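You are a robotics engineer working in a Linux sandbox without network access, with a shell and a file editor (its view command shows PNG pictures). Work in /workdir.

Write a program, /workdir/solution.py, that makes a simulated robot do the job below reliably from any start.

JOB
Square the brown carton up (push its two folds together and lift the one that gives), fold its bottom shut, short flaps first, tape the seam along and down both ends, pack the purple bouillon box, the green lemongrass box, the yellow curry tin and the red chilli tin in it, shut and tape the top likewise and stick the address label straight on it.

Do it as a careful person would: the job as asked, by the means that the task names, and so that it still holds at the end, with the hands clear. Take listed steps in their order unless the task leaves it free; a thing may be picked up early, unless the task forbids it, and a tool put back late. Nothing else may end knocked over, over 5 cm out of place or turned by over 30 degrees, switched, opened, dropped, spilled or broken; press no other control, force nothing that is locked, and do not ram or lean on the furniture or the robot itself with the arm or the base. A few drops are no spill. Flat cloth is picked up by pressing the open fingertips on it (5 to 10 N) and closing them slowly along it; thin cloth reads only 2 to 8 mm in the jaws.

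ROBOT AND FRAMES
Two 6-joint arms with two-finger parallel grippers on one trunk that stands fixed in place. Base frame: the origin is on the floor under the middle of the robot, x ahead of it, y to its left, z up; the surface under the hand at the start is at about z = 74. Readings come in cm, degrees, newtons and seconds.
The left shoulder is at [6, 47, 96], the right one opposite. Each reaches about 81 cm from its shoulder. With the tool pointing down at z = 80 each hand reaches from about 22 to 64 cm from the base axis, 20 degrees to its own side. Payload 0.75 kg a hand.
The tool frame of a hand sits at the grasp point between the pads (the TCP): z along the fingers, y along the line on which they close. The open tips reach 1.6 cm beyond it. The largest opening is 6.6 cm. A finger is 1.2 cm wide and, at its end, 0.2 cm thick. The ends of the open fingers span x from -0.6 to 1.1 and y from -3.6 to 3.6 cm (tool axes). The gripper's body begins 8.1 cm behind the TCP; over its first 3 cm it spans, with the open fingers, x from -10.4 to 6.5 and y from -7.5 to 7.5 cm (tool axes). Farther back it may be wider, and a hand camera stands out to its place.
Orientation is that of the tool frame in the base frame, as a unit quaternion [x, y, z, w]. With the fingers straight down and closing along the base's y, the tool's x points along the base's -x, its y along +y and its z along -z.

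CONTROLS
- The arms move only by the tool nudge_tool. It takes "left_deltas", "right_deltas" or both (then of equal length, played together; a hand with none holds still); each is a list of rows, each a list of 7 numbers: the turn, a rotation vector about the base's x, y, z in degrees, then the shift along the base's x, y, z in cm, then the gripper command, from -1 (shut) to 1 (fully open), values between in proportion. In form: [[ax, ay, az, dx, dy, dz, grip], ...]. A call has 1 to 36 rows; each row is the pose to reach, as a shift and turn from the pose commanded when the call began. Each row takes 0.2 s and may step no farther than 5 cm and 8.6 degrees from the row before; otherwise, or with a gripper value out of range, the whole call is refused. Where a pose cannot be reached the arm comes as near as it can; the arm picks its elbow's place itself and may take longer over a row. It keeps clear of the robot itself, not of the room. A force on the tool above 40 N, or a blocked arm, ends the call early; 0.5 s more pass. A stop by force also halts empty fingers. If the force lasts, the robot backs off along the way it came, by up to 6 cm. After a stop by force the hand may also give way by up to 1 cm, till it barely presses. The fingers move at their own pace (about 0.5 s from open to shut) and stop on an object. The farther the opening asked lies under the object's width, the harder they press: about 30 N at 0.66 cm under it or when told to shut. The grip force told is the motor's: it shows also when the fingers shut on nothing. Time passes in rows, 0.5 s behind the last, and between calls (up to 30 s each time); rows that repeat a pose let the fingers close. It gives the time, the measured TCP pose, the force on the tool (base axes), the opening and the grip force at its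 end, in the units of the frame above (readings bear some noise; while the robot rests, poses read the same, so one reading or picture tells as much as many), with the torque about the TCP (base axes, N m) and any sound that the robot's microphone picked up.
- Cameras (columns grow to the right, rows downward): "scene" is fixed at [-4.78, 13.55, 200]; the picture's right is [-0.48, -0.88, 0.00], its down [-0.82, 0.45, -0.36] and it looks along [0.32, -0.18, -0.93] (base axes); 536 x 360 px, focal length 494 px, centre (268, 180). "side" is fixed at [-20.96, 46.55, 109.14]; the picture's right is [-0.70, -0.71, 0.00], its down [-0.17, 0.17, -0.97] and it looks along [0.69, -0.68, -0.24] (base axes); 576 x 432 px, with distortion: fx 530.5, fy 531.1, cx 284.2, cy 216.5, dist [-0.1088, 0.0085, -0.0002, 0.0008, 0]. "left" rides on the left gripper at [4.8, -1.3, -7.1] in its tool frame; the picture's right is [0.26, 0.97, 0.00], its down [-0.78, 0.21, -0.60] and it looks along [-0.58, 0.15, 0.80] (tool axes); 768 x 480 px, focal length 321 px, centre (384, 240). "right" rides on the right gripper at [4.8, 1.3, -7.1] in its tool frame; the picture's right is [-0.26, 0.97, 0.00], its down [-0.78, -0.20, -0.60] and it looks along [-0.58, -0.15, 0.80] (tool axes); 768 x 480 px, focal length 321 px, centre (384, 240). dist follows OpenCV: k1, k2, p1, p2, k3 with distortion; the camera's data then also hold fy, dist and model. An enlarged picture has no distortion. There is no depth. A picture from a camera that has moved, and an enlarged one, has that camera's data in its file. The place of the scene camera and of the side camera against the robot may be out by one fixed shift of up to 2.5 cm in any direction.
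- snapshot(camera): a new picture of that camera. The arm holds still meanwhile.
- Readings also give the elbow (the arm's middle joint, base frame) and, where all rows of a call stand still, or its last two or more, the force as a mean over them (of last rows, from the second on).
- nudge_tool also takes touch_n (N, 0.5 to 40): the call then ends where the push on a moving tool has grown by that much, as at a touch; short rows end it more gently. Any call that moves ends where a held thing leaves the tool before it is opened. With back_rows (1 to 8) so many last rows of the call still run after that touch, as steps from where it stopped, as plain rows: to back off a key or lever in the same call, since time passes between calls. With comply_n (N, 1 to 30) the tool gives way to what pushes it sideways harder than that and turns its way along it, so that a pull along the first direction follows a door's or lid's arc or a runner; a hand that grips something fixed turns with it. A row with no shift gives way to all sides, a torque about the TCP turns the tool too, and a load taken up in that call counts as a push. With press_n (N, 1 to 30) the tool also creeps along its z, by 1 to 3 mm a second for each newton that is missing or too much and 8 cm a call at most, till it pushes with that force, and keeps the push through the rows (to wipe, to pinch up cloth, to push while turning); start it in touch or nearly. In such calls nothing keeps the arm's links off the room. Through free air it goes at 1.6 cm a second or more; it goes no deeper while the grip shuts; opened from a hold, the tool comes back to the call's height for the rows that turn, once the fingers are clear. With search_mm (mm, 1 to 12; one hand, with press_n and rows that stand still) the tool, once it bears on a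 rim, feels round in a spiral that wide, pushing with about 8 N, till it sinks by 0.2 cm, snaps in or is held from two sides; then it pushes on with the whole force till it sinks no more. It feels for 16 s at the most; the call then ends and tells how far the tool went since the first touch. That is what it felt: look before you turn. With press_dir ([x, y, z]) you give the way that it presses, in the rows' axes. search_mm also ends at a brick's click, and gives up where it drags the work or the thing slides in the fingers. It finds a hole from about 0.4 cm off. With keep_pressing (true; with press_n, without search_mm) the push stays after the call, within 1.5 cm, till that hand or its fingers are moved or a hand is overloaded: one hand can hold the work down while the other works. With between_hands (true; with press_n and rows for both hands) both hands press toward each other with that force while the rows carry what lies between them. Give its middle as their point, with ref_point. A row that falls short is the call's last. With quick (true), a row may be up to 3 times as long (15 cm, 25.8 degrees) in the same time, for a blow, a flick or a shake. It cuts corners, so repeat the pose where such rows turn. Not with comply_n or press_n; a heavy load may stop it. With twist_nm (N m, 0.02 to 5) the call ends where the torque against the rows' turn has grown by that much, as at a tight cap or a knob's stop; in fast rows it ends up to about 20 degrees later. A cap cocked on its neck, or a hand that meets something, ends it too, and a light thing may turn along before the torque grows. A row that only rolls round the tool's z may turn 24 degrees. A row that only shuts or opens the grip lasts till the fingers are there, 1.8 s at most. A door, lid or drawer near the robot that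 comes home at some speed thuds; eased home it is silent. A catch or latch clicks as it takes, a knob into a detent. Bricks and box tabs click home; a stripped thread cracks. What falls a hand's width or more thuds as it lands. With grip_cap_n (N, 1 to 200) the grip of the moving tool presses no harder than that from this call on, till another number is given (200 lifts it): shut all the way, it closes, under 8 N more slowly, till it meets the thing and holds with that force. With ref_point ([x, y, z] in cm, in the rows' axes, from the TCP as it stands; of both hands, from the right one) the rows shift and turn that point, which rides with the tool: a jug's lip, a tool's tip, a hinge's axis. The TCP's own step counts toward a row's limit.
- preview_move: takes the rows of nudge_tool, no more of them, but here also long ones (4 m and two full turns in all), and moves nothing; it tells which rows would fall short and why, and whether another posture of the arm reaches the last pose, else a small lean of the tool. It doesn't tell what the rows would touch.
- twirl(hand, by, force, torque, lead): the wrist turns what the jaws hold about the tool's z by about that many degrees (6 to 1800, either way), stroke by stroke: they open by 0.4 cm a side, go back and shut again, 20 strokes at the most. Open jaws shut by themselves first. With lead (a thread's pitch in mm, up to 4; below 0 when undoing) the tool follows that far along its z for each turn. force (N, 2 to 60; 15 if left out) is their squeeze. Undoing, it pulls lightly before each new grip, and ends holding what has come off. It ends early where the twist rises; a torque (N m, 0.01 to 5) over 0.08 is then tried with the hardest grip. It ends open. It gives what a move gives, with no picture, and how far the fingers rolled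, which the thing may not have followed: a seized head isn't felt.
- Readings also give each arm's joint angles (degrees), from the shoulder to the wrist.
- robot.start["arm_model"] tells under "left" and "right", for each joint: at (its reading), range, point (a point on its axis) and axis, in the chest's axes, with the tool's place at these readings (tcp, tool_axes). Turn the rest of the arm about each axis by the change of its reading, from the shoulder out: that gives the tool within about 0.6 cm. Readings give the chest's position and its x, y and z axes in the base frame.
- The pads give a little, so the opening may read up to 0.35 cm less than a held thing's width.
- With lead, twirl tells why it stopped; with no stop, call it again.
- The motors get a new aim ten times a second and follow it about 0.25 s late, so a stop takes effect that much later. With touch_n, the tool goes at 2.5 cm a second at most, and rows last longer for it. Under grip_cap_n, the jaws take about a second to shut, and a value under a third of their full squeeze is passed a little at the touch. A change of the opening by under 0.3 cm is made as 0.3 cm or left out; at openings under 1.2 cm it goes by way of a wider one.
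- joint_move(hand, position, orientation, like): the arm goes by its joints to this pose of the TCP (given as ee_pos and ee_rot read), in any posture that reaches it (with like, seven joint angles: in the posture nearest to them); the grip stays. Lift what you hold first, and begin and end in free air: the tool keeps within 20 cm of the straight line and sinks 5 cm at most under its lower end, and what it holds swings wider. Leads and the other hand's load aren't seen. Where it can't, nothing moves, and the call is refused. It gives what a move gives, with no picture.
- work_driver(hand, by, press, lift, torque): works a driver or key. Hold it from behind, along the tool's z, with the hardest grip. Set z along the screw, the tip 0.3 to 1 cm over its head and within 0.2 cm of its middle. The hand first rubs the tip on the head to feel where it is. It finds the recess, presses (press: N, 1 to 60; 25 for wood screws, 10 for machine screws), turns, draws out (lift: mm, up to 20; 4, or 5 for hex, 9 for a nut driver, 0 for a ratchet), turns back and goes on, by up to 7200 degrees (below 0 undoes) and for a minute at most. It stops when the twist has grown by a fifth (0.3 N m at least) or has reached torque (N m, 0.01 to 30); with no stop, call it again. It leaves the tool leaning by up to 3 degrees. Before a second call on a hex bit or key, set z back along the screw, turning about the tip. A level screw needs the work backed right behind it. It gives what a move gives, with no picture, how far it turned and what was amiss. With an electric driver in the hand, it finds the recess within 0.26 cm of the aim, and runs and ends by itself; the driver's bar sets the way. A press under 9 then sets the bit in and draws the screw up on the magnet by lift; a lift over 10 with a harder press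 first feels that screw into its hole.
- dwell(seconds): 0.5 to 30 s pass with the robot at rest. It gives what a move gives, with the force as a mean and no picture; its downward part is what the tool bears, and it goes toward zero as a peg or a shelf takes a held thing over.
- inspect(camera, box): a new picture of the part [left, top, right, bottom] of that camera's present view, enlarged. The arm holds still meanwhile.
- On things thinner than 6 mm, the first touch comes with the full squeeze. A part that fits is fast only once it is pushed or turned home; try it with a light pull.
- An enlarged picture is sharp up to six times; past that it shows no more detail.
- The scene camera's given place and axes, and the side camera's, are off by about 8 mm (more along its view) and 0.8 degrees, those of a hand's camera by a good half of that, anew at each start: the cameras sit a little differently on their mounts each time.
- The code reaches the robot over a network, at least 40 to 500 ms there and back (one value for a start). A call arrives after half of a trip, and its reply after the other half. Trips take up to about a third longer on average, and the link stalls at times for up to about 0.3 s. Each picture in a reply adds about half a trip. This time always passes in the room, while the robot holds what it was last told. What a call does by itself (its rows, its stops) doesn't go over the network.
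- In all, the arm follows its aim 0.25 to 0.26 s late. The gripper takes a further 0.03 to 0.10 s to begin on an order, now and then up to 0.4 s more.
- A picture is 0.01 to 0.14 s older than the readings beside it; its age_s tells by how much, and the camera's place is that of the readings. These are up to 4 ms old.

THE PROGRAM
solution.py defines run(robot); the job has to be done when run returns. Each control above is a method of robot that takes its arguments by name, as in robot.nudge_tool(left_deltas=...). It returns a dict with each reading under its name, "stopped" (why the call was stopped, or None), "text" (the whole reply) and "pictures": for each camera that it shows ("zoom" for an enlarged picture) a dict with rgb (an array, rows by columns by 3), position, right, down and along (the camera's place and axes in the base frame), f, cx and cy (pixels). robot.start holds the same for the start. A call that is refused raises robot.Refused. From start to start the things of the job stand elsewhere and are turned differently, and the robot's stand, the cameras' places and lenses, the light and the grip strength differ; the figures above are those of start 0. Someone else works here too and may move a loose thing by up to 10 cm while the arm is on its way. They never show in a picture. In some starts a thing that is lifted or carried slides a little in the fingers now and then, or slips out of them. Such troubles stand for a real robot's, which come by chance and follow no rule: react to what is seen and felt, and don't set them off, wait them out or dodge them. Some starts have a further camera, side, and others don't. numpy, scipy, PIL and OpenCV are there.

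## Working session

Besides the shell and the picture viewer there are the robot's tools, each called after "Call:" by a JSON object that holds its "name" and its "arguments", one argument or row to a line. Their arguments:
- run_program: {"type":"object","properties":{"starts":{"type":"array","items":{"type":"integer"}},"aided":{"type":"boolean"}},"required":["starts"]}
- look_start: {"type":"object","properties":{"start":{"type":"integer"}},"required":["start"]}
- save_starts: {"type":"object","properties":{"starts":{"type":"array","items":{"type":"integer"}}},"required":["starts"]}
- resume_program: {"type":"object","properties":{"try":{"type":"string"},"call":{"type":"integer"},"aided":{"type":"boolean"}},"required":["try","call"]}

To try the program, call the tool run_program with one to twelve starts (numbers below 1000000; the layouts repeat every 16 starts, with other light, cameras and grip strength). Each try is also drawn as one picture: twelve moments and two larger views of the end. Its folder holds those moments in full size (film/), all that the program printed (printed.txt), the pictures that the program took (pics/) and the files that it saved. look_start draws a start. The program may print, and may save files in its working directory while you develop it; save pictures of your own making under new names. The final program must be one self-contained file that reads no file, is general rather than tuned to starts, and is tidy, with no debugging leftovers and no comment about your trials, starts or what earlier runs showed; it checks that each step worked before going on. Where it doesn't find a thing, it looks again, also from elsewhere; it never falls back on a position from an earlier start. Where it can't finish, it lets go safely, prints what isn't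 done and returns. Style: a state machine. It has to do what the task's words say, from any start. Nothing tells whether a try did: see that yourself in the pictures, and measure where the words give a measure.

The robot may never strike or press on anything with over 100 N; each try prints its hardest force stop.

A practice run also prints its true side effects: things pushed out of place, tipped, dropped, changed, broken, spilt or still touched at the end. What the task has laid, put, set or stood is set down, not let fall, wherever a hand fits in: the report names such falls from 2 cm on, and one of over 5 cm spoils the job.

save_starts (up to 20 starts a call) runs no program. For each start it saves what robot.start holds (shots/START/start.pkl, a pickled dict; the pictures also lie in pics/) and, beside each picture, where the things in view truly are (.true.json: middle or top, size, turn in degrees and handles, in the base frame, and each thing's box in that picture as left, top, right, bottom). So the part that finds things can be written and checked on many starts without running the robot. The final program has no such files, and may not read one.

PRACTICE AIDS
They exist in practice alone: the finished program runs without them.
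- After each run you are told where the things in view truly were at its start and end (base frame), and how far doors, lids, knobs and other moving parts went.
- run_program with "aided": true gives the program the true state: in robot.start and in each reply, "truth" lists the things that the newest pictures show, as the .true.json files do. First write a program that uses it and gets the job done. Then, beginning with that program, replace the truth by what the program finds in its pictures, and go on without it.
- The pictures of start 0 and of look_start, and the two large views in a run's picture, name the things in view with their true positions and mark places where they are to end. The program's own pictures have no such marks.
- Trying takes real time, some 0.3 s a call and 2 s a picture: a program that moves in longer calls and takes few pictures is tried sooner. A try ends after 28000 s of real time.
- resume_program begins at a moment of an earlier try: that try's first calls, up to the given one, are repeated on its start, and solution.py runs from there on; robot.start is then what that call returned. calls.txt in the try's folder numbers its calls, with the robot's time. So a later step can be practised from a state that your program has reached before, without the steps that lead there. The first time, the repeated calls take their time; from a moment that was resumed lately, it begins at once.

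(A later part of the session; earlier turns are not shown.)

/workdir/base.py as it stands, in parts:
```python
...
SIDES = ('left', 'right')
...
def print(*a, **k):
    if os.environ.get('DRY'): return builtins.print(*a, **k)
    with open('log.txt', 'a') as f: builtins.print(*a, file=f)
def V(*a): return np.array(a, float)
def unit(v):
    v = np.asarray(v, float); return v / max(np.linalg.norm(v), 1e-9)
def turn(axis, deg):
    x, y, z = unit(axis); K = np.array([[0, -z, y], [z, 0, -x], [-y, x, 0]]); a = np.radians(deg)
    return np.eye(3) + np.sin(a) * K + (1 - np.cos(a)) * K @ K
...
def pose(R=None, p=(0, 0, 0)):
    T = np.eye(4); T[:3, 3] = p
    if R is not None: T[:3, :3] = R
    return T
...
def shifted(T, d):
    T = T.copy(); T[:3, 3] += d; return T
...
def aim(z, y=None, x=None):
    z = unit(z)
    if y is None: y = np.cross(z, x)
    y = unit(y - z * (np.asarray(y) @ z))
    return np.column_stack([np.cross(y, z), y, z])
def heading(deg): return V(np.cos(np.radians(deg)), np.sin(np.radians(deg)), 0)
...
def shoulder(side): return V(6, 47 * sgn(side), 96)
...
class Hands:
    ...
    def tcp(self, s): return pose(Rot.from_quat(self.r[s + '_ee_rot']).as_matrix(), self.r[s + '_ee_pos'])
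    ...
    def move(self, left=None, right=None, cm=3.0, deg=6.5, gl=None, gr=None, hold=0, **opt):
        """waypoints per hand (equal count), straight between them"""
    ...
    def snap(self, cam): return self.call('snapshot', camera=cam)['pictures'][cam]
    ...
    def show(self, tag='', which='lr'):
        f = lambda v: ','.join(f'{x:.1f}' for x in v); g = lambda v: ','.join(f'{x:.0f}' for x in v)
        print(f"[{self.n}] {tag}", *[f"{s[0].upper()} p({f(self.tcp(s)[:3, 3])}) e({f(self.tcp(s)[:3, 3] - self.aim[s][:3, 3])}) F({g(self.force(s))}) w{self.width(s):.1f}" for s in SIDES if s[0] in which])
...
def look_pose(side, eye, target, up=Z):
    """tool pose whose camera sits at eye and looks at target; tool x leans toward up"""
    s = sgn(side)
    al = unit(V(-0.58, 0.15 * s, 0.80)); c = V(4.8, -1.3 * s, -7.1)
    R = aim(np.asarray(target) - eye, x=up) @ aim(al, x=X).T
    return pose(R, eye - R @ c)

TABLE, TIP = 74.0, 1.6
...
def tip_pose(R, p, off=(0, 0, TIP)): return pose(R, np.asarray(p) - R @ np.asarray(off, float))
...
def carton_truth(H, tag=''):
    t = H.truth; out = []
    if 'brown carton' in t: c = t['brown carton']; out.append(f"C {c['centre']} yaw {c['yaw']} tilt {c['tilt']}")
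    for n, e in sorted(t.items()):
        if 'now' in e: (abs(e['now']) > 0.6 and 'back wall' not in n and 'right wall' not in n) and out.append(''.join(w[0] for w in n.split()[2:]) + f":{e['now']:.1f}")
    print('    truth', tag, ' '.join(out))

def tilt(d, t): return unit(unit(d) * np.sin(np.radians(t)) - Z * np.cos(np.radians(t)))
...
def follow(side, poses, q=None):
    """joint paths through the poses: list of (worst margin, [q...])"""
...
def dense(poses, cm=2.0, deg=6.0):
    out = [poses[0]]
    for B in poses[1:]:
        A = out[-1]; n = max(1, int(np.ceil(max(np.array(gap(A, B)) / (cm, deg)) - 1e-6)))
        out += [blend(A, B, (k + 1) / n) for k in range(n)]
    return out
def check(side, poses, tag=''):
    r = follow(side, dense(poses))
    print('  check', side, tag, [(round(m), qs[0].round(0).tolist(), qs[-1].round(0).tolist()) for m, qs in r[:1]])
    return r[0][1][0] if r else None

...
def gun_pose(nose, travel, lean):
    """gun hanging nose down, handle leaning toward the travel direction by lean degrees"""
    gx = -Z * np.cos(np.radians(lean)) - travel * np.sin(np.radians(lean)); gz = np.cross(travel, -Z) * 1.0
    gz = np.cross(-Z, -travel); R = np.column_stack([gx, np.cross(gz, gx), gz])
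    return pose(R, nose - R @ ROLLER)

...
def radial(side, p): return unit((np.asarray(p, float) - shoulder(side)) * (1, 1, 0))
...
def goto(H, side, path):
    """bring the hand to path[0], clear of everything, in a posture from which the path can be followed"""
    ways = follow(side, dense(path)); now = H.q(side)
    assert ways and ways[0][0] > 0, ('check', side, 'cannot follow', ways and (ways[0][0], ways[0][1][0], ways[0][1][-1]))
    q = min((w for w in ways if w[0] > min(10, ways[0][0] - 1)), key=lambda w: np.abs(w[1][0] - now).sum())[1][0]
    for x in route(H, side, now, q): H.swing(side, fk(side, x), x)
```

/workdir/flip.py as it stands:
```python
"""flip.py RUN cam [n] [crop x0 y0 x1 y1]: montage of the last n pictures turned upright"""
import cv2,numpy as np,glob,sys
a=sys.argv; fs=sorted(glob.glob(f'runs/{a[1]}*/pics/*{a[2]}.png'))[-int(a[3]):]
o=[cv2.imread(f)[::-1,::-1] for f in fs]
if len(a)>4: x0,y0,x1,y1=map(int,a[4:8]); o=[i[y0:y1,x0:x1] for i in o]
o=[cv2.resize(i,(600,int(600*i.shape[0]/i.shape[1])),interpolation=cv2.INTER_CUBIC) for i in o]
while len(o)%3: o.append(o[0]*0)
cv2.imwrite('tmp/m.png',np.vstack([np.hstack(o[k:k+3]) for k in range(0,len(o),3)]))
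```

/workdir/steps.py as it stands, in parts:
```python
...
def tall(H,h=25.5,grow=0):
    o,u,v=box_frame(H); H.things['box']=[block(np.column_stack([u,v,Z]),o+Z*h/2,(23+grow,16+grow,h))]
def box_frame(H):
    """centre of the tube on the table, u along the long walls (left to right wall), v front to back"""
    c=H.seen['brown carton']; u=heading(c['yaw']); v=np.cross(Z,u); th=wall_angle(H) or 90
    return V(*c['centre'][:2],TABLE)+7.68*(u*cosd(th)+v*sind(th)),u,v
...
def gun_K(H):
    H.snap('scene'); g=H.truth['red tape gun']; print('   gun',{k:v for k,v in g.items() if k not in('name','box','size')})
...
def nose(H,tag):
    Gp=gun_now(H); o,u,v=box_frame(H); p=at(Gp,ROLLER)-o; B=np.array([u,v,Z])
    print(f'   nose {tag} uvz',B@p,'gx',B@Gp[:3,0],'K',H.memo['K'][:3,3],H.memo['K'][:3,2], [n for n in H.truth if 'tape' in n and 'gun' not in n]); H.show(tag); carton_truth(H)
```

View /workdir/tmp/m.png

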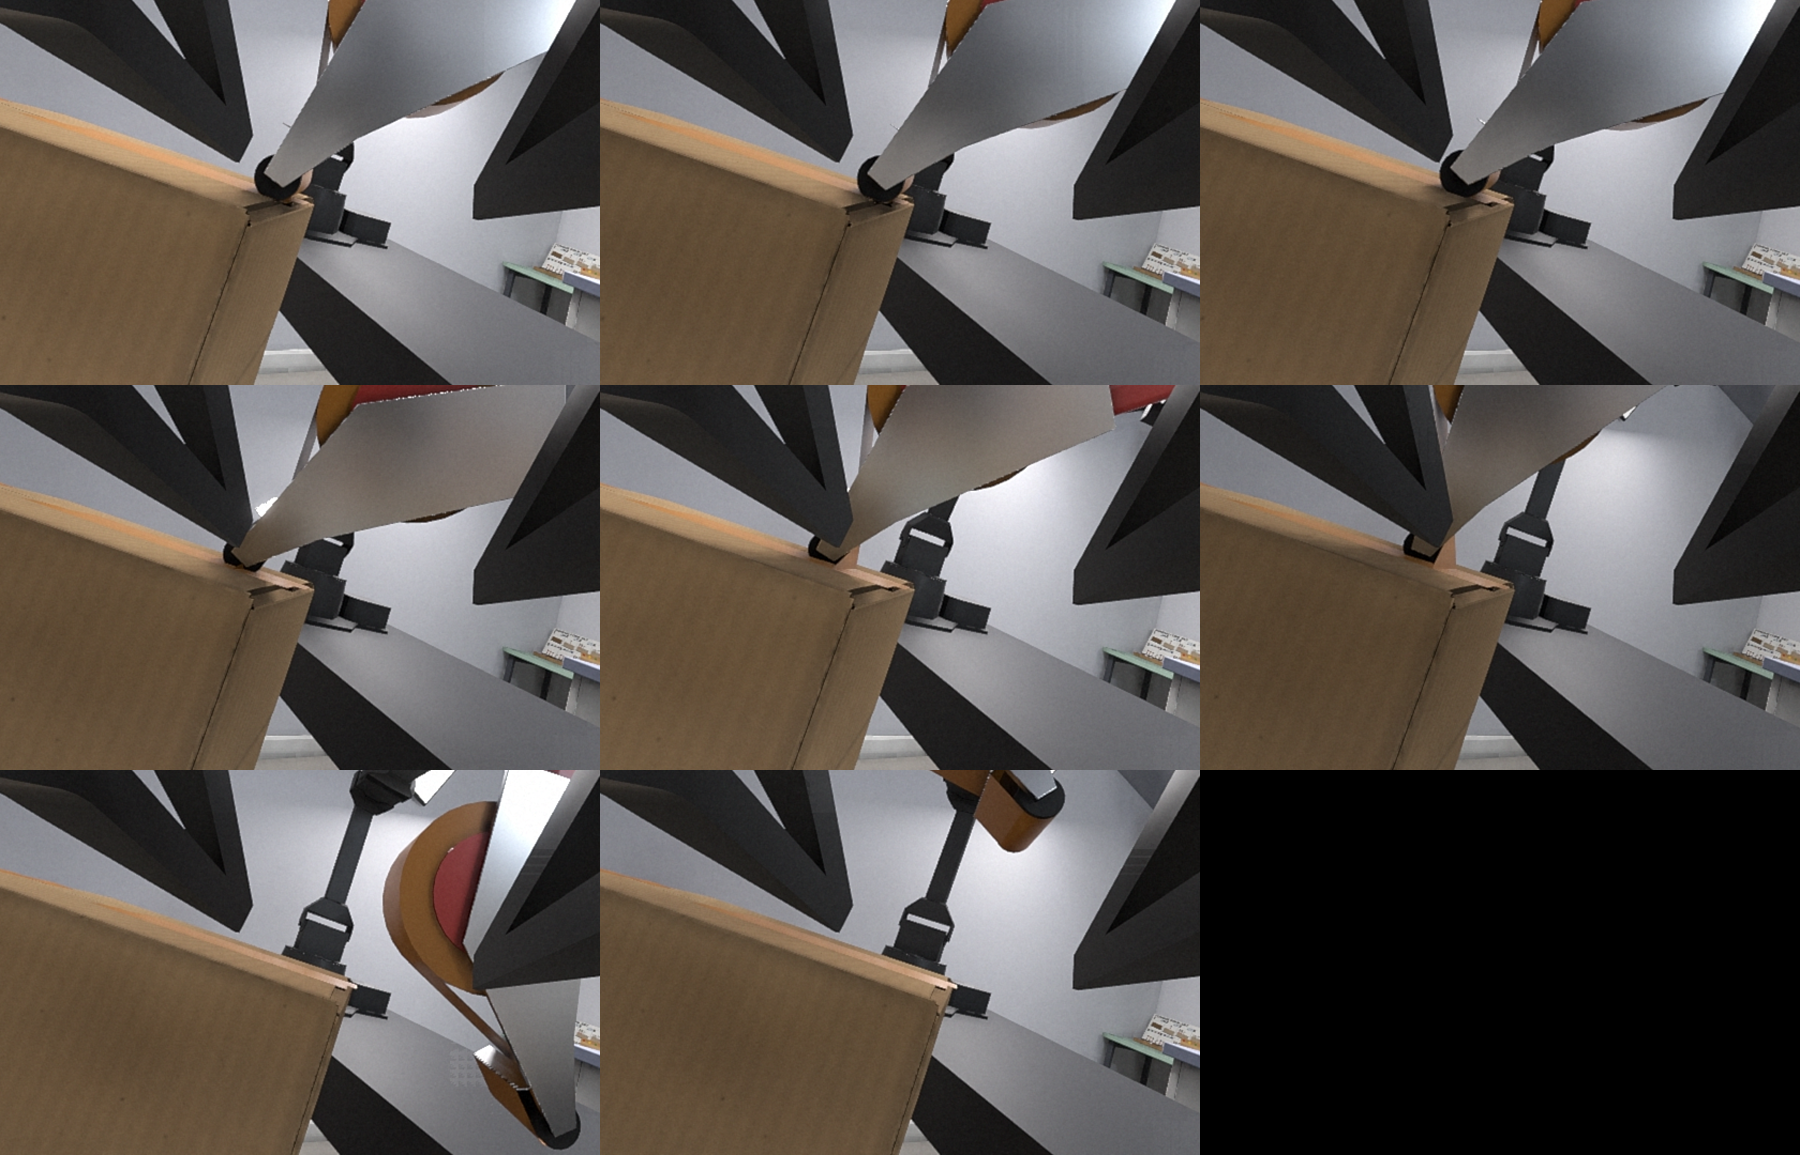

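```bash
cd /workdir
cat > solution.py <<'E'
import sys; sys.path.insert(0,'/workdir')
from steps import *
def run(robot):
    H=Hands(robot); o,u,v=box_frame(H); top=18.05
    N=lambda s,z,lean=0: gun_pose(o+u*s+v*0.4+Z*(top+z),-u,lean)@H.memo['K']
    eye=o-u*17+v*20+Z*20; P=look_pose('left',eye,o-u*13+Z*23,up=-Z)
    H.move(left=P,gl=1)
    H.move(right=[N(-9.7-l/52*0.5,0.9,l) for l in (13,26,39,52)],deg=4,cm=2,hold=1,free=False); nose(H,'lean'); H.snap('left')
    for ws in (((-13.5,1.2,52),),((-13.7,-0.5,52),),((-13.2,-1.5,52),(-12.2,-1.8,52)),((-11.7,-3,52),),((-11.3,-4.5,52),),((-11.2,-4.5,40),),((-11.2,-4.5,30),),((-15,-3,25),)):
        r=H.move(right=[N(*w) for w in ws],cm=0.7,deg=3,hold=1,free=False); print([l for l in r['text'].split('\n') if not l.startswith(('left','right','chest','time'))]); nose(H,f'{ws[-1]}'); H.snap('left')
E
python3 dry.py 8@197.7
```

```text
dry ok
```

Call:
{"name": "resume_program", "arguments": {
  "try": "061_start24",
  "call": 95,
  "aided": true
}}

```text
start 24: the program ran to its end; ended at 227 s after 28 calls; force stops 0; side effects: kit gun is still touched; picture: runs/065_start24/film.png
truly, at the start (base frame, cm): brown carton middle [43.1, -2.4, 74.2], turned -76.0 degrees; purple bouillon box middle [36.5, 14.4, 75.6], turned 177.0 degrees; brown carton inside top [38.8, -3.4, 81.8], turned -76.0 degrees; green lemongrass box middle [39.8, 23.9, 75.7], turned 159.0 degrees; yellow curry tin middle [52.4, 16.5, 75.9], turned -108.0 degrees; red chilli tin middle [52.5, 27.1, 75.8], turned 156.0 degrees; address label middle [62.8, 21.5, 81.5], turned -105.0 degrees; brown carton left bottom flap middle [34.1, -1.0, 74.8], turned to 0.0 degrees (shut 90.0, open 0.0); brown carton front bottom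 flap middle [34.5, -4.5, 74.2], turned to 0.0 degrees (shut 90.0, open 0.0); brown carton back bottom flap middle [38.0, -19.0, 75.1], turned to 0.0 degrees (shut 90.0, open 0.0); brown carton left wall middle [42.3, 1.0, 74.8], turned to 2.0 degrees (shut 90.0, open 0.0); brown carton back wall middle [46.6, -17.0, 75.1], turned to 178.0 degrees (shut 90.0, open 0.0); brown carton right bottom flap middle [39.2, -22.4, 74.4], turned to -0.0 degrees (shut 90.0, open 0.0); brown carton right wall middle [47.5, -20.4, 74.4], turned to 2.0 degrees (shut 90.0, open 0.0); brown carton left top flap middle [50.6, 3.0, 74.8], turned to 0.0 degrees (shut 90.0, open 0.0); brown carton front top flap middle [51.8, -0.3, 74.2], turned to 0.0 degrees (shut 90.0, open 0.0)
truly, at the end (base frame, cm): brown carton middle [36.4, -21.5, 86.6], turned -35.0 degrees; purple bouillon box middle [36.5, 14.4, 75.6], turned 177.0 degrees; brown carton inside top [40.8, -15.2, 91.1], turned -35.0 degrees; green lemongrass box middle [39.8, 23.9, 75.7], turned 159.0 degrees; yellow curry tin middle [52.4, 16.5, 75.9], turned -108.0 degrees; red chilli tin middle [52.5, 27.1, 75.8], turned 156.0 degrees; address label middle [62.8, 21.5, 81.5], turned -105.0 degrees; red tape gun middle [26.5, -4.4, 103.3], turned -40.0 degrees; brown carton left bottom flap middle [35.0, -11.3, 91.3], turned to 90.0 degrees (shut 90.0, open 0.0); brown carton left wall middle [31.9, -9.0, 86.6], turned to 87.4 degrees (shut 90.0, open 0.0); brown carton back bottom flap middle [43.6, -12.4, 91.7], turned to 90.3 degrees (shut 90.0, open 0.0); brown carton back wall middle [45.8, -9.3, 86.6], turned to 92.6 degrees (shut 90.0, open 0.0); brown carton left top flap middle [31.9, -9.0, 78.1], turned to -0.1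 degrees (shut 90.0, open 0.0); brown carton front bottom flap middle [38.6, -18.4, 91.7], turned to 90.3 degrees (shut 90.0, open 0.0); brown carton right bottom flap middle [47.2, -19.5, 91.3], turned to 90.6 degrees (shut 90.0, open 0.0); brown carton front top flap middle [36.6, -21.2, 77.8], turned to 5.0 degrees (shut 90.0, open 0.0)
truly, parts that move: brown carton left bottom flap turns from 90 (shut) to 0 (open) degrees: 0 at the start, 0 to 90 on the way, 90 at the end; brown carton front bottom flap turns from 90 (shut) to 0 (open) degrees: 0 at the start, 0 to 90.3 on the way, 90.3 at the end; brown carton back bottom flap turns from 90 (shut) to 0 (open) degrees: 0 at the start, 0 to 90.3 on the way, 90.3 at the end; brown carton left wall turns from 90 (shut) to 0 (open) degrees: 2 at the start, 2 to 87.4 on the way, 87.4 at the end; brown carton back wall turns from 90 (shut) to 0 (open) degrees: 178 at the start, 92.6 to 178 on the way, 92.6 at the end; brown carton right bottom flap turns from 90 (shut) to 0 (open) degrees: -0 at the start, -0 to 91 on the way, 90.6 at the end; brown carton right wall turns from 90 (shut) to 0 (open) degrees: 2 at the start, 2 to 2 on the way, 2 at the end; brown carton left top flap turns from 90 (shut) to 0 (open) degrees: 0 at the start, -0.1 to 0 on the way, -0.1 at the end
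```

```bash
cd /workdir && cat runs/065_start24/log.txt | cut -c1-150 | grep -v '^\[\]' && python3 flip.py 065 left 9 160 200 560 480
```

```text
   nose lean uvz [-10.93  -0.15  18.91] gx [ 0.79 -0.01 -0.62] K [-10.98  -1.42  -0.53] [ 0.8 -0.  -0.6] []
[104] lean L p(34.6,3.9,94.9) e(0.2,0.2,-0.1) F(-4,3,1) w6.6 R p(17.6,3.0,111.2) e(-0.3,0.0,-0.2) F(2,-9,-2) w2.2
    truth  C [35.1, -20.6, 86.6] yaw -37.0 tilt 90 bbf:90.3 btf:3.4 fbf:90.3 lbf:90.0 lw:87.4 rbf:91.0
   nose (-13.5, 1.2, 52) uvz [-14.47  -0.33  17.8 ] gx [ 0.76 -0.01 -0.65] K [-11.05  -1.4   -0.57] [ 0.8   0.01 -0.6 ] []
[107] (-13.5, 1.2, 52) L p(34.7,3.8,94.9) e(0.2,0.2,-0.1) F(-4,3,1) w6.6 R p(15.3,4.9,110.9) e(-0.3,0.2,-0.7) F(2,-12,-6) w2.2
    truth  C [35.1, -20.3, 86.6] yaw -37.0 tilt 90 bbf:90.3 fbf:90.3 ftf:5.0 lbf:90.0 lw:87.4 rbf:90.6
   nose (-13.7, -0.5, 52) uvz [-14.41  -0.48  16.23] gx [ 0.77 -0.01 -0.63] K [-11.01  -1.37  -0.61] [ 0.8   0.01 -0.59] []
[110] (-13.7, -0.5, 52) L p(34.7,3.8,94.9) e(0.2,0.2,-0.1) F(-4,3,1) w6.6 R p(15.1,4.9,109.0) e(-0.3,0.1,-0.9) F(-1,-1,-2) w2.2
    truth  C [35.1, -20.3, 86.6] yaw -37.0 tilt 90 bbf:90.3 fbf:90.3 ftf:5.0 lbf:90.0 lw:87.4 rbf:90.6
   nose (-12.2, -1.8, 52) uvz [-13.03  -0.52  14.5 ] gx [ 0.77 -0.02 -0.64] K [-11.05  -1.41  -0.59] [ 0.8   0.01 -0.6 ] []
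[113] (-12.2, -1.8, 52) L p(34.7,3.8,94.9) e(0.2,0.2,-0.1) F(-4,2,1) w6.6 R p(16.3,4.1,107.3) e(-0.4,0.2,-1.3) F(-0,15,-3) w2.2
    truth  C [35.1, -20.4, 86.6] yaw -37.0 tilt 90 bbf:90.3 fbf:90.3 ftf:5.0 lbf:90.0 lw:87.4 rbf:90.6
   nose (-11.7, -3, 52) uvz [-13.01  -0.35  13.33] gx [ 0.77 -0.03 -0.63] K [-11.02  -1.39  -0.64] [ 0.81  0.02 -0.59] []
[116] (-11.7, -3, 52) L p(34.7,3.8,94.9) e(0.2,0.1,-0.1) F(-3,3,1) w6.6 R p(16.6,3.7,106.1) e(-0.4,0.0,-1.3) F(-2,14,-4) w2.2
    truth  C [35.6, -20.8, 86.6] yaw -36.0 tilt 90 bbf:90.3 fbf:90.3 ftf:5.0 lbf:90.0 lw:87.4 rbf:90.6
   nose (-11.3, -4.5, 52) uvz [-12.79   0.01  12.03] gx [ 0.77 -0.04 -0.63] K [-11.04  -1.42  -0.68] [ 0.81  0.02 -0.59] []
[119] (-11.3, -4.5, 52) L p(34.7,3.8,94.9) e(0.2,0.1,-0.1) F(-3,1,1) w6.6 R p(16.9,3.4,104.8) e(-0.4,-0.0,-1.1) F(-1,2,-1) w2.2
    truth  C [35.9, -21.1, 86.6] yaw -35.0 tilt 90 bbf:90.3 fbf:90.3 ftf:5.0 lbf:90.0 lw:87.4 rbf:90.6
   nose (-11.2, -4.5, 40) uvz [-13.01  -0.12  12.22] gx [ 0.63 -0.05 -0.78] K [-11.09  -1.35  -0.58] [ 0.8   0.02 -0.6 ] []
[122] (-11.2, -4.5, 40) L p(34.7,3.8,94.9) e(0.2,0.1,-0.1) F(-2,1,1) w6.6 R p(20.5,0.9,108.2) e(-0.3,0.1,-1.0) F(-1,13,-2) w2.2
    truth  C [36.1, -21.3, 86.6] yaw -35.0 tilt 90 bbf:90.3 fbf:90.3 ftf:5.0 lbf:90.0 lw:87.4 rbf:90.6
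   nose (-11.2, -4.5, 30) uvz [-13.19   0.06  12.5 ] gx [ 0.49 -0.04 -0.87] K [-11.21  -1.28  -0.58] [ 0.8   0.01 -0.6 ] []
[125] (-11.2, -4.5, 30) L p(34.7,3.8,94.9) e(0.2,0.1,-0.1) F(-2,1,0) w6.6 R p(23.6,-1.5,110.4) e(-0.3,0.1,-0.8) F(0,11,-1) w2.2
    truth  C [36.4, -21.5, 86.6] yaw -35.0 tilt 90 bbf:90.3 fbf:90.3 ftf:5.0 lbf:90.0 lw:87.4 rbf:90.6
   nose (-15, -3, 25) uvz [-17.07   0.53  14.32] gx [ 0.41 -0.03 -0.91] K [-11.22  -1.27  -0.6 ] [ 0.81  0.01 -0.59] []
[128] (-15, -3, 25) L p(34.7,3.8,94.9) e(0.2,0.1,-0.1) F(-2,1,0) w6.6 R p(22.4,-0.3,113.0) e(-0.2,0.2,-0.6) F(-1,-8,-9) w2.2
    truth  C [36.4, -21.5, 86.6] yaw -35.0 tilt 90 bbf:90.3 fbf:90.3 ftf:5.0 lbf:90.0 lw:87.4 rbf:90.6
```

View /workdir/tmp/m.png

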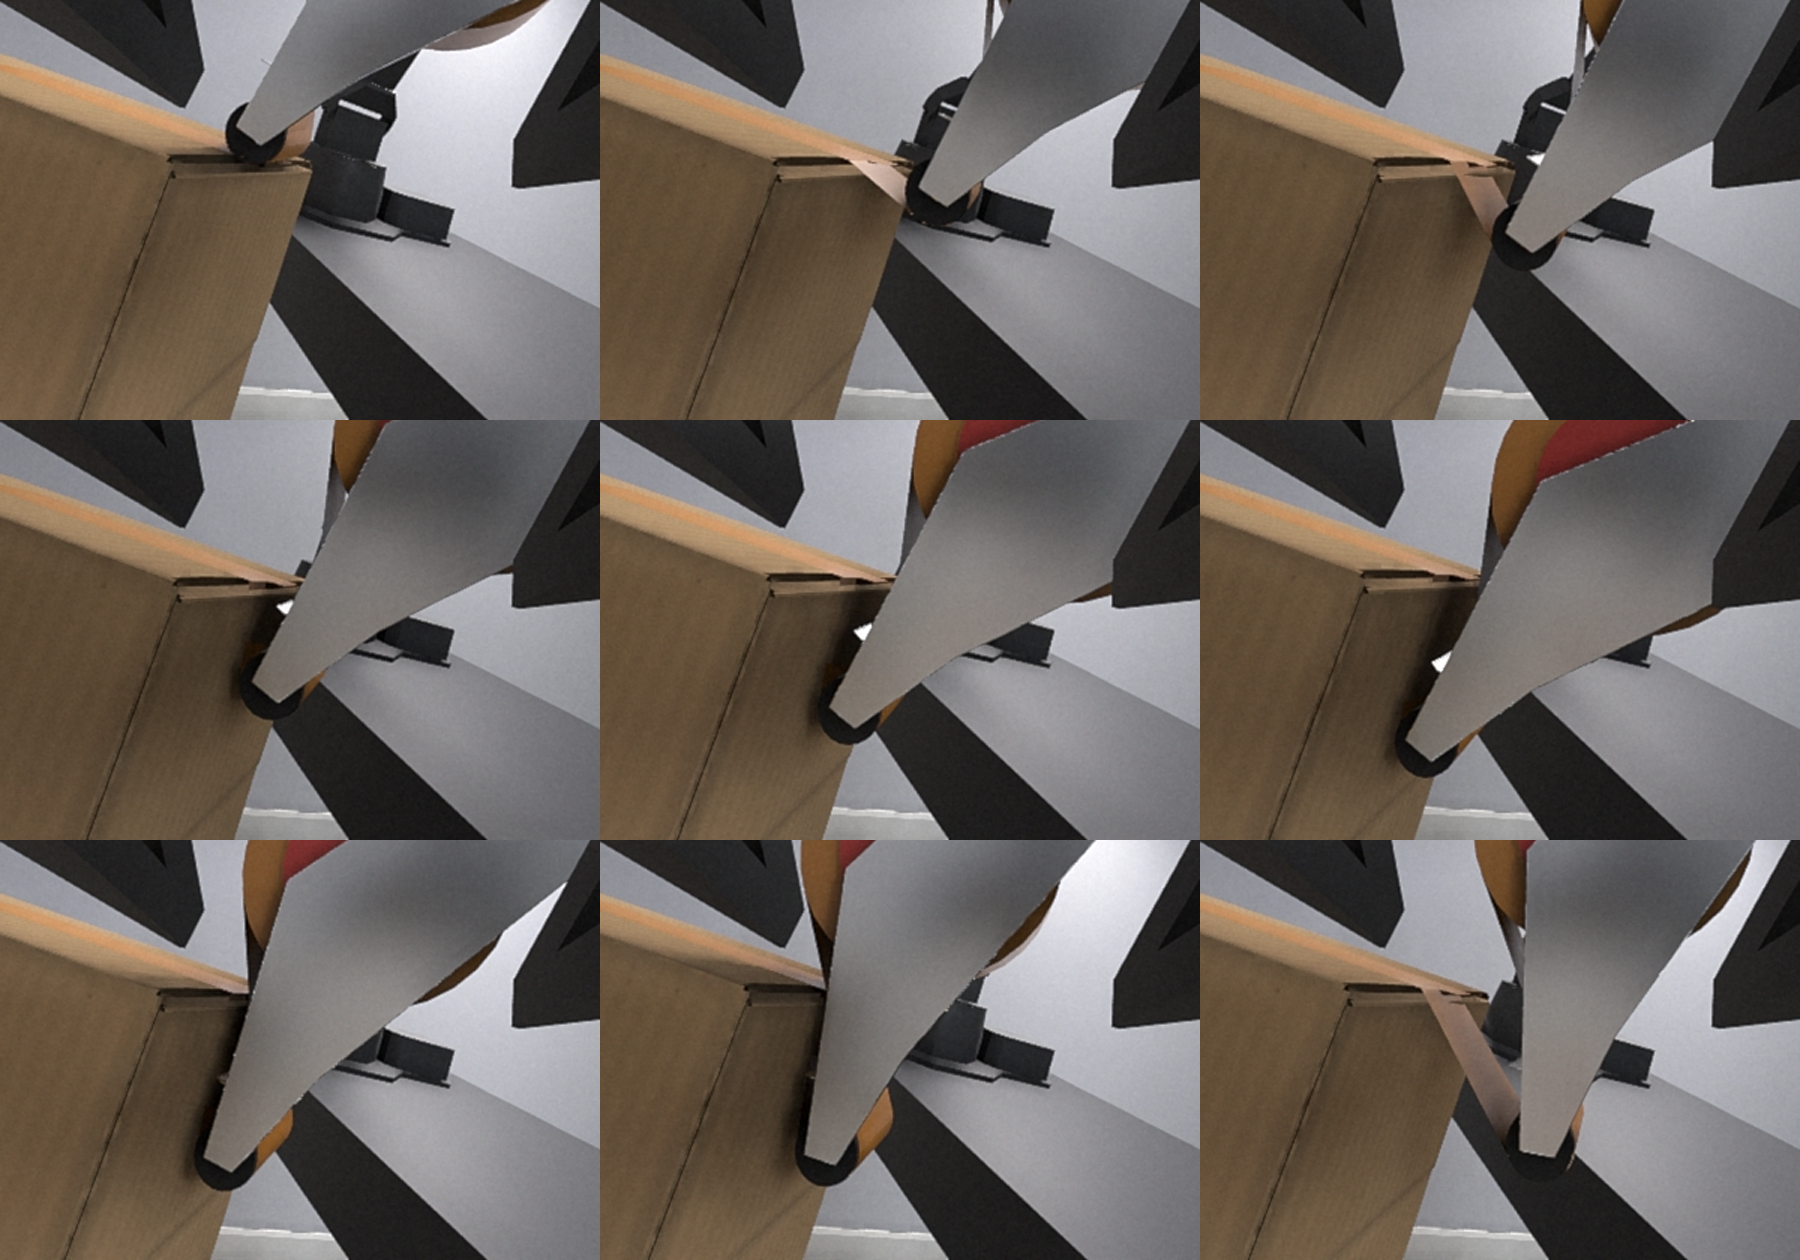

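```bash
cd /workdir
cat > solution.py <<'E'
import sys; sys.path.insert(0,'/workdir')
from steps import *
def run(robot):
    H=Hands(robot); o,u,v=box_frame(H); top=18.05
    N=lambda s,z,lean=0: gun_pose(o+u*s+v*0.4+Z*(top+z),-u,lean)@H.memo['K']
    RL=aim(tilt(unit(-v+0.45*u),45),x=Z); B=lambda z,s=5.8: tip_pose(RL,o-u*4+v*s+Z*(top+z))
    check('left',[H.tcp('left'),B(4,10),B(-3)])
    H.move(left=[B(4,12),B(2)],gl=-1); H.move(left=B(-3,6.5),cm=1,hold=1,free=False); H.show('brace'); carton_truth(H)
    H.move(right=[N(-9.7-l/52*0.5,0.9,l) for l in (13,26,39,52)],deg=4,cm=2,hold=1,free=False); nose(H,'lean'); H.snap('left')
    for ws in (((-12.8,1.2,52),(-13,0,52)),((-10.3,-0.8,52),),((-9.8,-2,52),),((-9.3,-3.3,52),),((-9.3,-3.6,40),),((-9.3,-3.6,30),),((-9.3,-3.6,22),),((-16,-2,25),)):
        r=H.move(right=[N(*w) for w in ws],cm=0.7,deg=3,hold=1,free=False); print([l for l in r['text'].split('\n') if not l.startswith(('left','right','chest','time'))]); nose(H,f'{ws[-1]}'); H.snap('left')
    H.move(right=N(-18,12,10),cm=2,hold=1,free=False)
    H.move(left=[B(4,8),B(4,14),look_pose('left',o-u*22+v*16+Z*20,o-u*11+Z*21,up=-Z)],gl=1); H.snap('left')
E
python3 dry.py 8@197.7
```

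```text
  check left  [(24, [44.0, 20.0, 87.0, 34.0, 65.0, -68.0], [47.0, 46.0, 59.0, 46.0, 55.0, 103.0])]
  DRY call 21 right margin -999 [ 77.  20.  27. -25. 100.   9.] [ 25.09  -3.61 131.47]
dry ok
```

```bash
cd /workdir && sed -i 's/RL=aim(tilt(unit(-v+0.45\*u),45),x=Z)/RL=aim(tilt(unit(-v+0.45*u),52),x=-Z)/; s/N(-18,12,10)/N(-20,6,25)/; s/B(-3,6.5)/B(-3.5,6.8)/' solution.py && python3 dry.py 8@197.7
```

```text
  check left  [(25, [44.0, 20.0, 87.0, 34.0, 65.0, -68.0], [45.0, 45.0, 65.0, 57.0, 52.0, -87.0])]
dry ok
```

Call:
{"name": "resume_program", "arguments": {
  "try": "061_start24",
  "call": 95,
  "aided": true
}}

```text
start 24: the program ran to its end; ended at 237 s after 32 calls; force stops 0; side effects: kit gun is still touched; picture: runs/066_start24/film.png
truly, at the start (base frame, cm): brown carton middle [43.1, -2.4, 74.2], turned -76.0 degrees; purple bouillon box middle [36.5, 14.4, 75.6], turned 177.0 degrees; brown carton inside top [38.8, -3.4, 81.8], turned -76.0 degrees; green lemongrass box middle [39.8, 23.9, 75.7], turned 159.0 degrees; yellow curry tin middle [52.4, 16.5, 75.9], turned -108.0 degrees; red chilli tin middle [52.5, 27.1, 75.8], turned 156.0 degrees; address label middle [62.8, 21.5, 81.5], turned -105.0 degrees; brown carton left bottom flap middle [34.1, -1.0, 74.8], turned to 0.0 degrees (shut 90.0, open 0.0); brown carton front bottom flap middle [34.5, -4.5, 74.2], turned to 0.0 degrees (shut 90.0, open 0.0); brown carton back bottom flap middle [38.0, -19.0, 75.1], turned to 0.0 degrees (shut 90.0, open 0.0); brown carton left wall middle [42.3, 1.0, 74.8], turned to 2.0 degrees (shut 90.0, open 0.0); brown carton back wall middle [46.6, -17.0, 75.1], turned to 178.0 degrees (shut 90.0, open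 0.0); brown carton right bottom flap middle [39.2, -22.4, 74.4], turned to -0.0 degrees (shut 90.0, open 0.0); brown carton right wall middle [47.5, -20.4, 74.4], turned to 2.0 degrees (shut 90.0, open 0.0); brown carton left top flap middle [50.6, 3.0, 74.8], turned to 0.0 degrees (shut 90.0, open 0.0); brown carton front top flap middle [51.8, -0.3, 74.2], turned to 0.0 degrees (shut 90.0, open 0.0)
truly, at the end (base frame, cm): brown carton middle [35.0, -20.8, 86.6], turned -37.0 degrees; purple bouillon box middle [36.5, 14.4, 75.6], turned 177.0 degrees; brown carton inside top [39.7, -14.7, 91.1], turned -37.0 degrees; green lemongrass box middle [39.8, 23.9, 75.7], turned 159.0 degrees; yellow curry tin middle [52.4, 16.5, 75.9], turned -108.0 degrees; red chilli tin middle [52.5, 27.1, 75.8], turned 156.0 degrees; address label middle [62.8, 21.5, 81.5], turned -105.0 degrees; brown carton left wall middle [31.0, -8.1, 86.6], turned to 87.5 degrees (shut 90.0, open 0.0); brown carton left bottom flap middle [33.9, -10.6, 91.3], turned to 90.0 degrees (shut 90.0, open 0.0); red tape gun middle [22.6, -1.1, 112.4], turned -37.0 degrees; brown carton back bottom flap middle [42.5, -12.0, 91.7], turned to 90.3 degrees (shut 90.0, open 0.0); brown carton back wall middle [44.8, -8.9, 86.6], turned to 92.5 degrees (shut 90.0, open 0.0); brown carton left top flap middle [31.0, -8.1, 78.1], turned to -0.1 degrees (shut 90.0, open 0.0); brown carton front bottom flap middle [37.3, -17.8, 91.7], turned to 90.2 degrees (shut 90.0, open 0.0); brown carton back top flap middle [44.7, -9.0, 77.8], turned to 1.9 degrees (shut 90.0, open 0.0); brown carton right bottom flap middle [45.9, -19.2, 91.3], turned to 91.0 degrees (shut 90.0, open 0.0)
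truly, parts that move: brown carton left bottom flap turns from 90 (shut) to 0 (open) degrees: 0 at the start, 0 to 90 on the way, 90 at the end; brown carton front bottom flap turns from 90 (shut) to 0 (open) degrees: 0 at the start, 0 to 90.3 on the way, 90.2 at the end; brown carton back bottom flap turns from 90 (shut) to 0 (open) degrees: 0 at the start, 0 to 90.3 on the way, 90.3 at the end; brown carton left wall turns from 90 (shut) to 0 (open) degrees: 2 at the start, 2 to 87.5 on the way, 87.5 at the end; brown carton back wall turns from 90 (shut) to 0 (open) degrees: 178 at the start, 92.5 to 178 on the way, 92.5 at the end; brown carton right bottom flap turns from 90 (shut) to 0 (open) degrees: -0 at the start, -0 to 91 on the way, 91 at the end; brown carton right wall turns from 90 (shut) to 0 (open) degrees: 2 at the start, 2 to 87.5 on the way, 87.5 at the end; brown carton left top flap turns from 90 (shut) to 0 (open) degrees: 0 at the start, -0.1 to 0 on the way, -0.1 at the end
```

```bash
cd /workdir && cat runs/066_start24/log.txt | cut -c1-150 | grep -v '^\[\]' | grep -v truth && python3 flip.py 066 left 6
```

```text
  check left  [(25, [44.0, 20.0, 87.0, 34.0, 65.0, -68.0], [45.0, 45.0, 65.0, 57.0, 52.0, -87.0])]
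[103] brace L p(41.2,-6.3,93.3) e(0.3,-0.6,3.8) F(2,-2,23) w0.0 R p(35.4,-11.1,118.5) e(-0.2,-0.3,0.4) F(4,4,4) w2.2
   nose lean uvz [-10.95  -0.41  18.88] gx [ 0.79 -0.   -0.62] K [-11.02  -1.44  -0.62] [ 0.8  -0.   -0.59] []
[105] lean L p(41.3,-6.3,93.3) e(0.3,-0.6,3.8) F(-1,-0,22) w0.0 R p(17.7,3.0,111.3) e(-0.2,0.1,-0.2) F(1,-9,-3) w2.2
   nose (-13, 0, 52) uvz [-13.93  -0.59  16.83] gx [ 0.77 -0.01 -0.63] K [-10.98  -1.35  -0.64] [ 0.81  0.   -0.59] []
[108] (-13, 0, 52) L p(41.2,-6.3,93.3) e(0.3,-0.6,3.8) F(-1,0,23) w0.0 R p(15.7,4.5,109.6) e(-0.3,0.1,-0.8) F(-0,-1,-2) w2.2
   nose (-10.3, -0.8, 52) uvz [-12.88  -0.84  15.01] gx [ 0.75 -0.01 -0.67] K [-11.1   -1.36  -0.62] [ 0.8   0.03 -0.6 ] []
[111] (-10.3, -0.8, 52) L p(41.3,-6.3,93.3) e(0.3,-0.5,3.7) F(-0,1,23) w0.0 R p(16.9,3.2,108.6) e(-1.3,0.4,-1.1) F(-4,13,-2) w2.2
['heard: rip']
   nose (-9.8, -2, 52) uvz [-12.91  -0.88  13.49] gx [ 0.73 -0.   -0.68] K [-11.11  -1.36  -0.58] [ 0.8   0.05 -0.6 ] []
[114] (-9.8, -2, 52) L p(41.3,-6.3,93.3) e(0.3,-0.5,3.7) F(-0,0,23) w0.0 R p(17.0,2.9,107.3) e(-1.5,0.3,-1.2) F(-4,14,-3) w2.2
   nose (-9.3, -3.3, 52) uvz [-12.9   -0.73  11.85] gx [ 0.72  0.01 -0.69] K [-11.22  -1.36  -0.65] [ 0.8   0.08 -0.6 ] []
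[117] (-9.3, -3.3, 52) L p(41.3,-6.3,93.3) e(0.3,-0.5,3.7) F(-1,0,23) w0.0 R p(17.3,2.6,106.1) e(-1.6,0.4,-1.1) F(-5,10,-0) w2.3
['heard: snap']
   nose (-9.3, -3.6, 40) uvz [-13.15  -0.57  12.1 ] gx [ 0.57  0.01 -0.82] K [-11.19  -1.39  -0.66] [ 0.8   0.09 -0.6 ] []
[120] (-9.3, -3.6, 40) L p(41.3,-6.2,93.3) e(0.3,-0.5,3.7) F(-1,0,23) w0.0 R p(20.6,0.3,109.0) e(-1.6,0.6,-1.2) F(-4,13,-5) w2.3
   nose (-9.3, -3.6, 30) uvz [-13.51  -0.5   12.85] gx [ 0.43  0.01 -0.9 ] K [-11.3   -1.32  -0.74] [ 0.79  0.09 -0.6 ] []
[123] (-9.3, -3.6, 30) L p(41.3,-6.3,93.3) e(0.3,-0.5,3.8) F(0,0,22) w0.0 R p(23.5,-1.7,111.5) e(-1.9,0.9,-0.8) F(-4,13,-1) w2.3
   nose (-9.3, -3.6, 22) uvz [-13.76  -0.65  13.58] gx [ 0.31 -0.   -0.95] K [-11.3   -1.35  -0.56] [ 0.79  0.09 -0.61] []
[126] (-9.3, -3.6, 22) L p(41.3,-6.2,93.3) e(0.3,-0.5,3.7) F(-0,1,22) w0.0 R p(26.0,-3.5,113.0) e(-2.2,1.2,-0.5) F(-5,8,-1) w2.3
   nose (-16, -2, 25) uvz [-17.07  -1.07  15.12] gx [ 0.4  -0.02 -0.92] K [-11.35  -1.38  -0.56] [ 0.78  0.09 -0.61] []
[129] (-16, -2, 25) L p(41.3,-6.2,93.3) e(0.4,-0.5,3.7) F(0,0,22) w0.0 R p(21.3,0.2,113.9) e(-0.4,0.2,-0.8) F(0,-9,-8) w2.3
```

View /workdir/tmp/m.png

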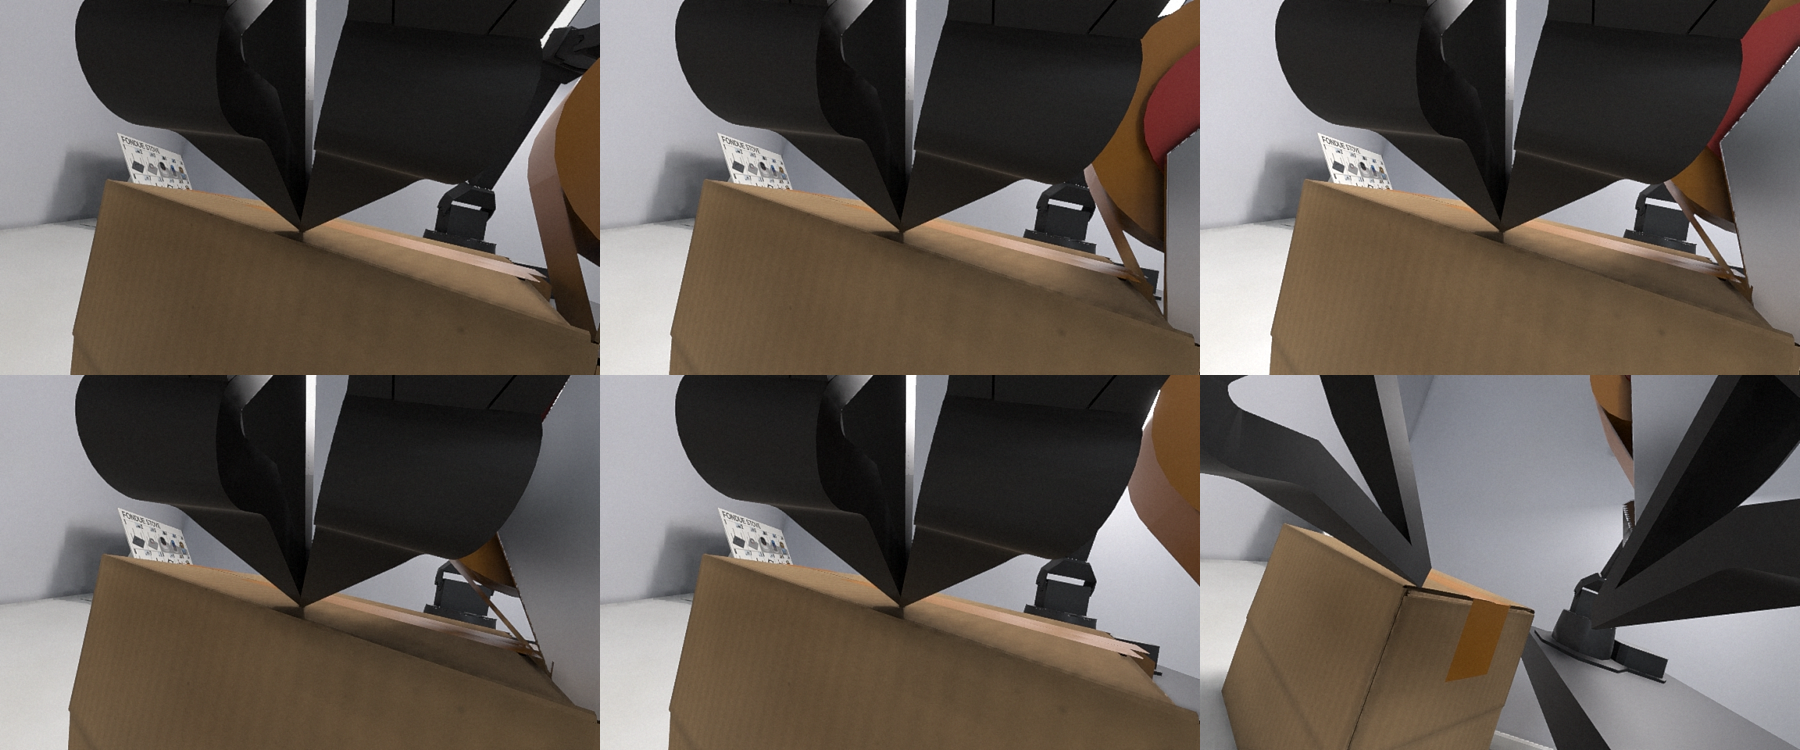

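```bash
cd /workdir
tail -3 runs/066_start24/calls.txt
cat >> steps.py <<'E'
def return_gun(H):
    o,u,v=box_frame(H); P,yaw=H.memo['gun']; gx=heading(yaw); R=aim(-Z,x=gx); r=radial('right',P); arm=np.degrees(np.arctan2(r[1],r[0])); way=1 if yaw>arm else -1
    S=V(*(shoulder('right')+r*44)[:2],109); hd=np.degrees(np.arctan2(v[1],v[0])); total=(hd+180-yaw)%360-(0 if way>0 else 360); E=o+u*19+Z*40
    N=lambda s,z,lean=0: gun_pose(o+u*s+Z*(18.05+z),-u,lean)@H.memo['K']
    path=[N(-10,4.5,10),N(14,4.5)]+[pose(turn(Z,total*k/3)@R,S+(E-S)*k/8) for k in (3,2,1,0)]
    s0=min(4,46-np.linalg.norm((P-shoulder('right'))[:2]))
    at_=lambda s,h: pose(R,V(*(P+gx*s)[:2],TABLE+h))
    lay=[at_(s0,29),at_(s0,25.5),at_(s0-6.3,22.6),at_(s0-11.7,18.5),at_((s0-11.7)/2,13),at_(0,6.8),at_(0,3.2)]
    check('right',[H.aim['right']]+path+lay)
    H.move(right=path+lay[:1],cm=3,deg=8,hold=1,free=False); gun_K(H)
    H.move(right=lay[1:4],cm=1.5,hold=1,free=False); H.show('lay','r'); gun_K(H)
    H.move(right=lay[4:],cm=1.5,hold=1,free=False); H.show('laid','r'); gun_K(H)
    H.move(gr=1,hold=1,free=False); H.move(right=at_(0,14)); gun_K(H)
def flip(H,spot,yaw,mid=(42,-6,-80)):
    tall(H,18.5); o,u,v=box_frame(H); y0=np.degrees(np.arctan2(u[1],u[0]))
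    def hands(c,yaw,roll,t,press,up=0):
        u=heading(yaw); out=[]
        for d in (u,-u):
            R=turn(u,roll)@aim(d,x=-Z); R=turn(np.cross(Z,d),90-t)@R
            out.append(tip_pose(R,np.asarray(c)-d*(11.35-press)+Z*up))
        return out
    c0=o+Z*11; c1=V(*mid[:2],TABLE+21); c2=V(*spot,TABLE+7.0)
    def plan(way):
        return [[hands(c0,y0,0,50,-3,6),hands(c0,y0,0,50,-3)],[hands(c0,y0,0,50,1.5)],[hands(c0+Z*7,y0,0,50,1.5),hands(c1,mid[2],0,90,1.8)],
            [hands(c1,mid[2],way*a,90,1.8) for a in (60,120,180)],[hands(c2+Z*7,yaw,180,50,1.5),hands(c2,yaw,180,50,1.5)],[hands(c2,yaw,180,50,-3),hands(c2,yaw,180,50,-4,6)]]
    def worth(way):
        p=sum(plan(way),[]); r=[follow(s,dense([x[i] for x in p])) for i,s in enumerate(SIDES)]; print('check',way,[x and (round(x[0][0]),x[0][1][0].round(0)) for x in r]); return min(x[0][0] if x else -999 for x in r)
    legs=plan(max((1,-1),key=worth)); H.move(gl=1,gr=1)
    for i,s in enumerate(SIDES): goto(H,s,[x[i] for x in sum(legs,[])])
    for k,leg in enumerate(legs):
        H.move([x[0] for x in leg],[x[1] for x in leg],cm=(2,1,2,2,1.5,1.5)[k],deg=6,hold=1,free=k==0); H.show(f'leg{k}'); H.snap('scene'); carton_truth(H)
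E
cat > solution.py <<'E'
import sys; sys.path.insert(0,'/workdir')
from steps import *
def run(robot):
    H=Hands(robot); o,u,v=box_frame(H)
    H.move(left=shifted(H.aim['left'],V(0,12,8)))
    return_gun(H)
    flip(H,(42,-3),-60)
E
python3 dry.py 8@$(grep nudge runs/066_start24/calls.txt | tail -1 | awk '{print $2}')
```

```text
125 233.9 s nudge_tool
126 236.7 s nudge_tool
127 236.9 s snapshot
  check right  [(3, [92.0, 29.0, 26.0, -46.0, 102.0, 9.0], [11.0, 31.0, 104.0, 0.0, 45.0, 171.0])]
check 1 [(9, array([ 78.,  26.,  95., 117., -34., -92.])), []]
check -1 [(-58, array([ 78.,  26.,  95., 117., -34., -92.])), []]Traceback (most recent call last):
  File "/workdir/dry.py", line 53, in <module>
    a=sys.argv[1].split('@'); runpy.run_path(sys.argv[2] if len(sys.argv)>2 else 'solution.py')['run'](Mock(int(a[0]),*a[1:])); p('dry ok')
                              ~~~~~~~~~~~~~~~~~~~~~~~~~~~~~~~~~~~~~~~~~~~~~~~~~~~~~~~~~~~~~~~~~~~~~~~~^^^^^^^^^^^^^^^^^^^^^^^^
  File "solution.py", line 7, in run
    flip(H,(42,-3),-60)
    ~~~~^^^^^^^^^^^^^^^
  File "/workdir/steps.py", line 186, in flip
    for i,s in enumerate(SIDES): goto(H,s,[x[i] for x in sum(legs,[])])
                                 ~~~~^^^^^^^^^^^^^^^^^^^^^^^^^^^^^^^^^^
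  File "/workdir/base.py", line 382, in goto
    assert ways and ways[0][0] > 0, ('check', side, 'cannot follow', ways and (ways[0][0], ways[0][1][0], ways[0][1][-1]))
           ^^^^^^^^^^^^^^^^^^^^^^^
AssertionError: ('check', 'right', 'cannot follow', [])
```

```bash
cd /workdir && python3 - <<'E'
s=open('steps.py').read()
s=s.replace("[hands(c0,y0,0,50,-3,6),hands(c0,y0,0,50,-3)],[hands(c0,y0,0,50,1.5)],[hands(c0+Z*7,y0,0,50,1.5),hands(c1,mid[2],0,90,1.8)]","[hands(c0,y0,0,40,-2.5,5),hands(c0,y0,0,40,-2.5)],[hands(c0,y0,0,40,1.2)],[hands(c0+Z*6,y0,0,40,1.2),hands(c1,(y0+mid[2])/2,0,55,1.5),hands(c1,mid[2],0,90,1.8)]")
open('steps.py','w').write(s)
E
python3 dry.py 8@236.7
```

```text
  check right  [(3, [92.0, 29.0, 26.0, -46.0, 102.0, 9.0], [11.0, 31.0, 104.0, 0.0, 45.0, 171.0])]
check 1 [(9, array([ 75.,  29.,  87., -40.,  38.,  65.])), (-6, array([  15.,   56.,   37., -147., -111.,   58.]))]
check -1 [(13, array([  75.,   29.,   87.,  140.,  -38., -115.])), (12, array([  15.,   56.,   37.,   33.,  111., -122.]))]
dry ok
```

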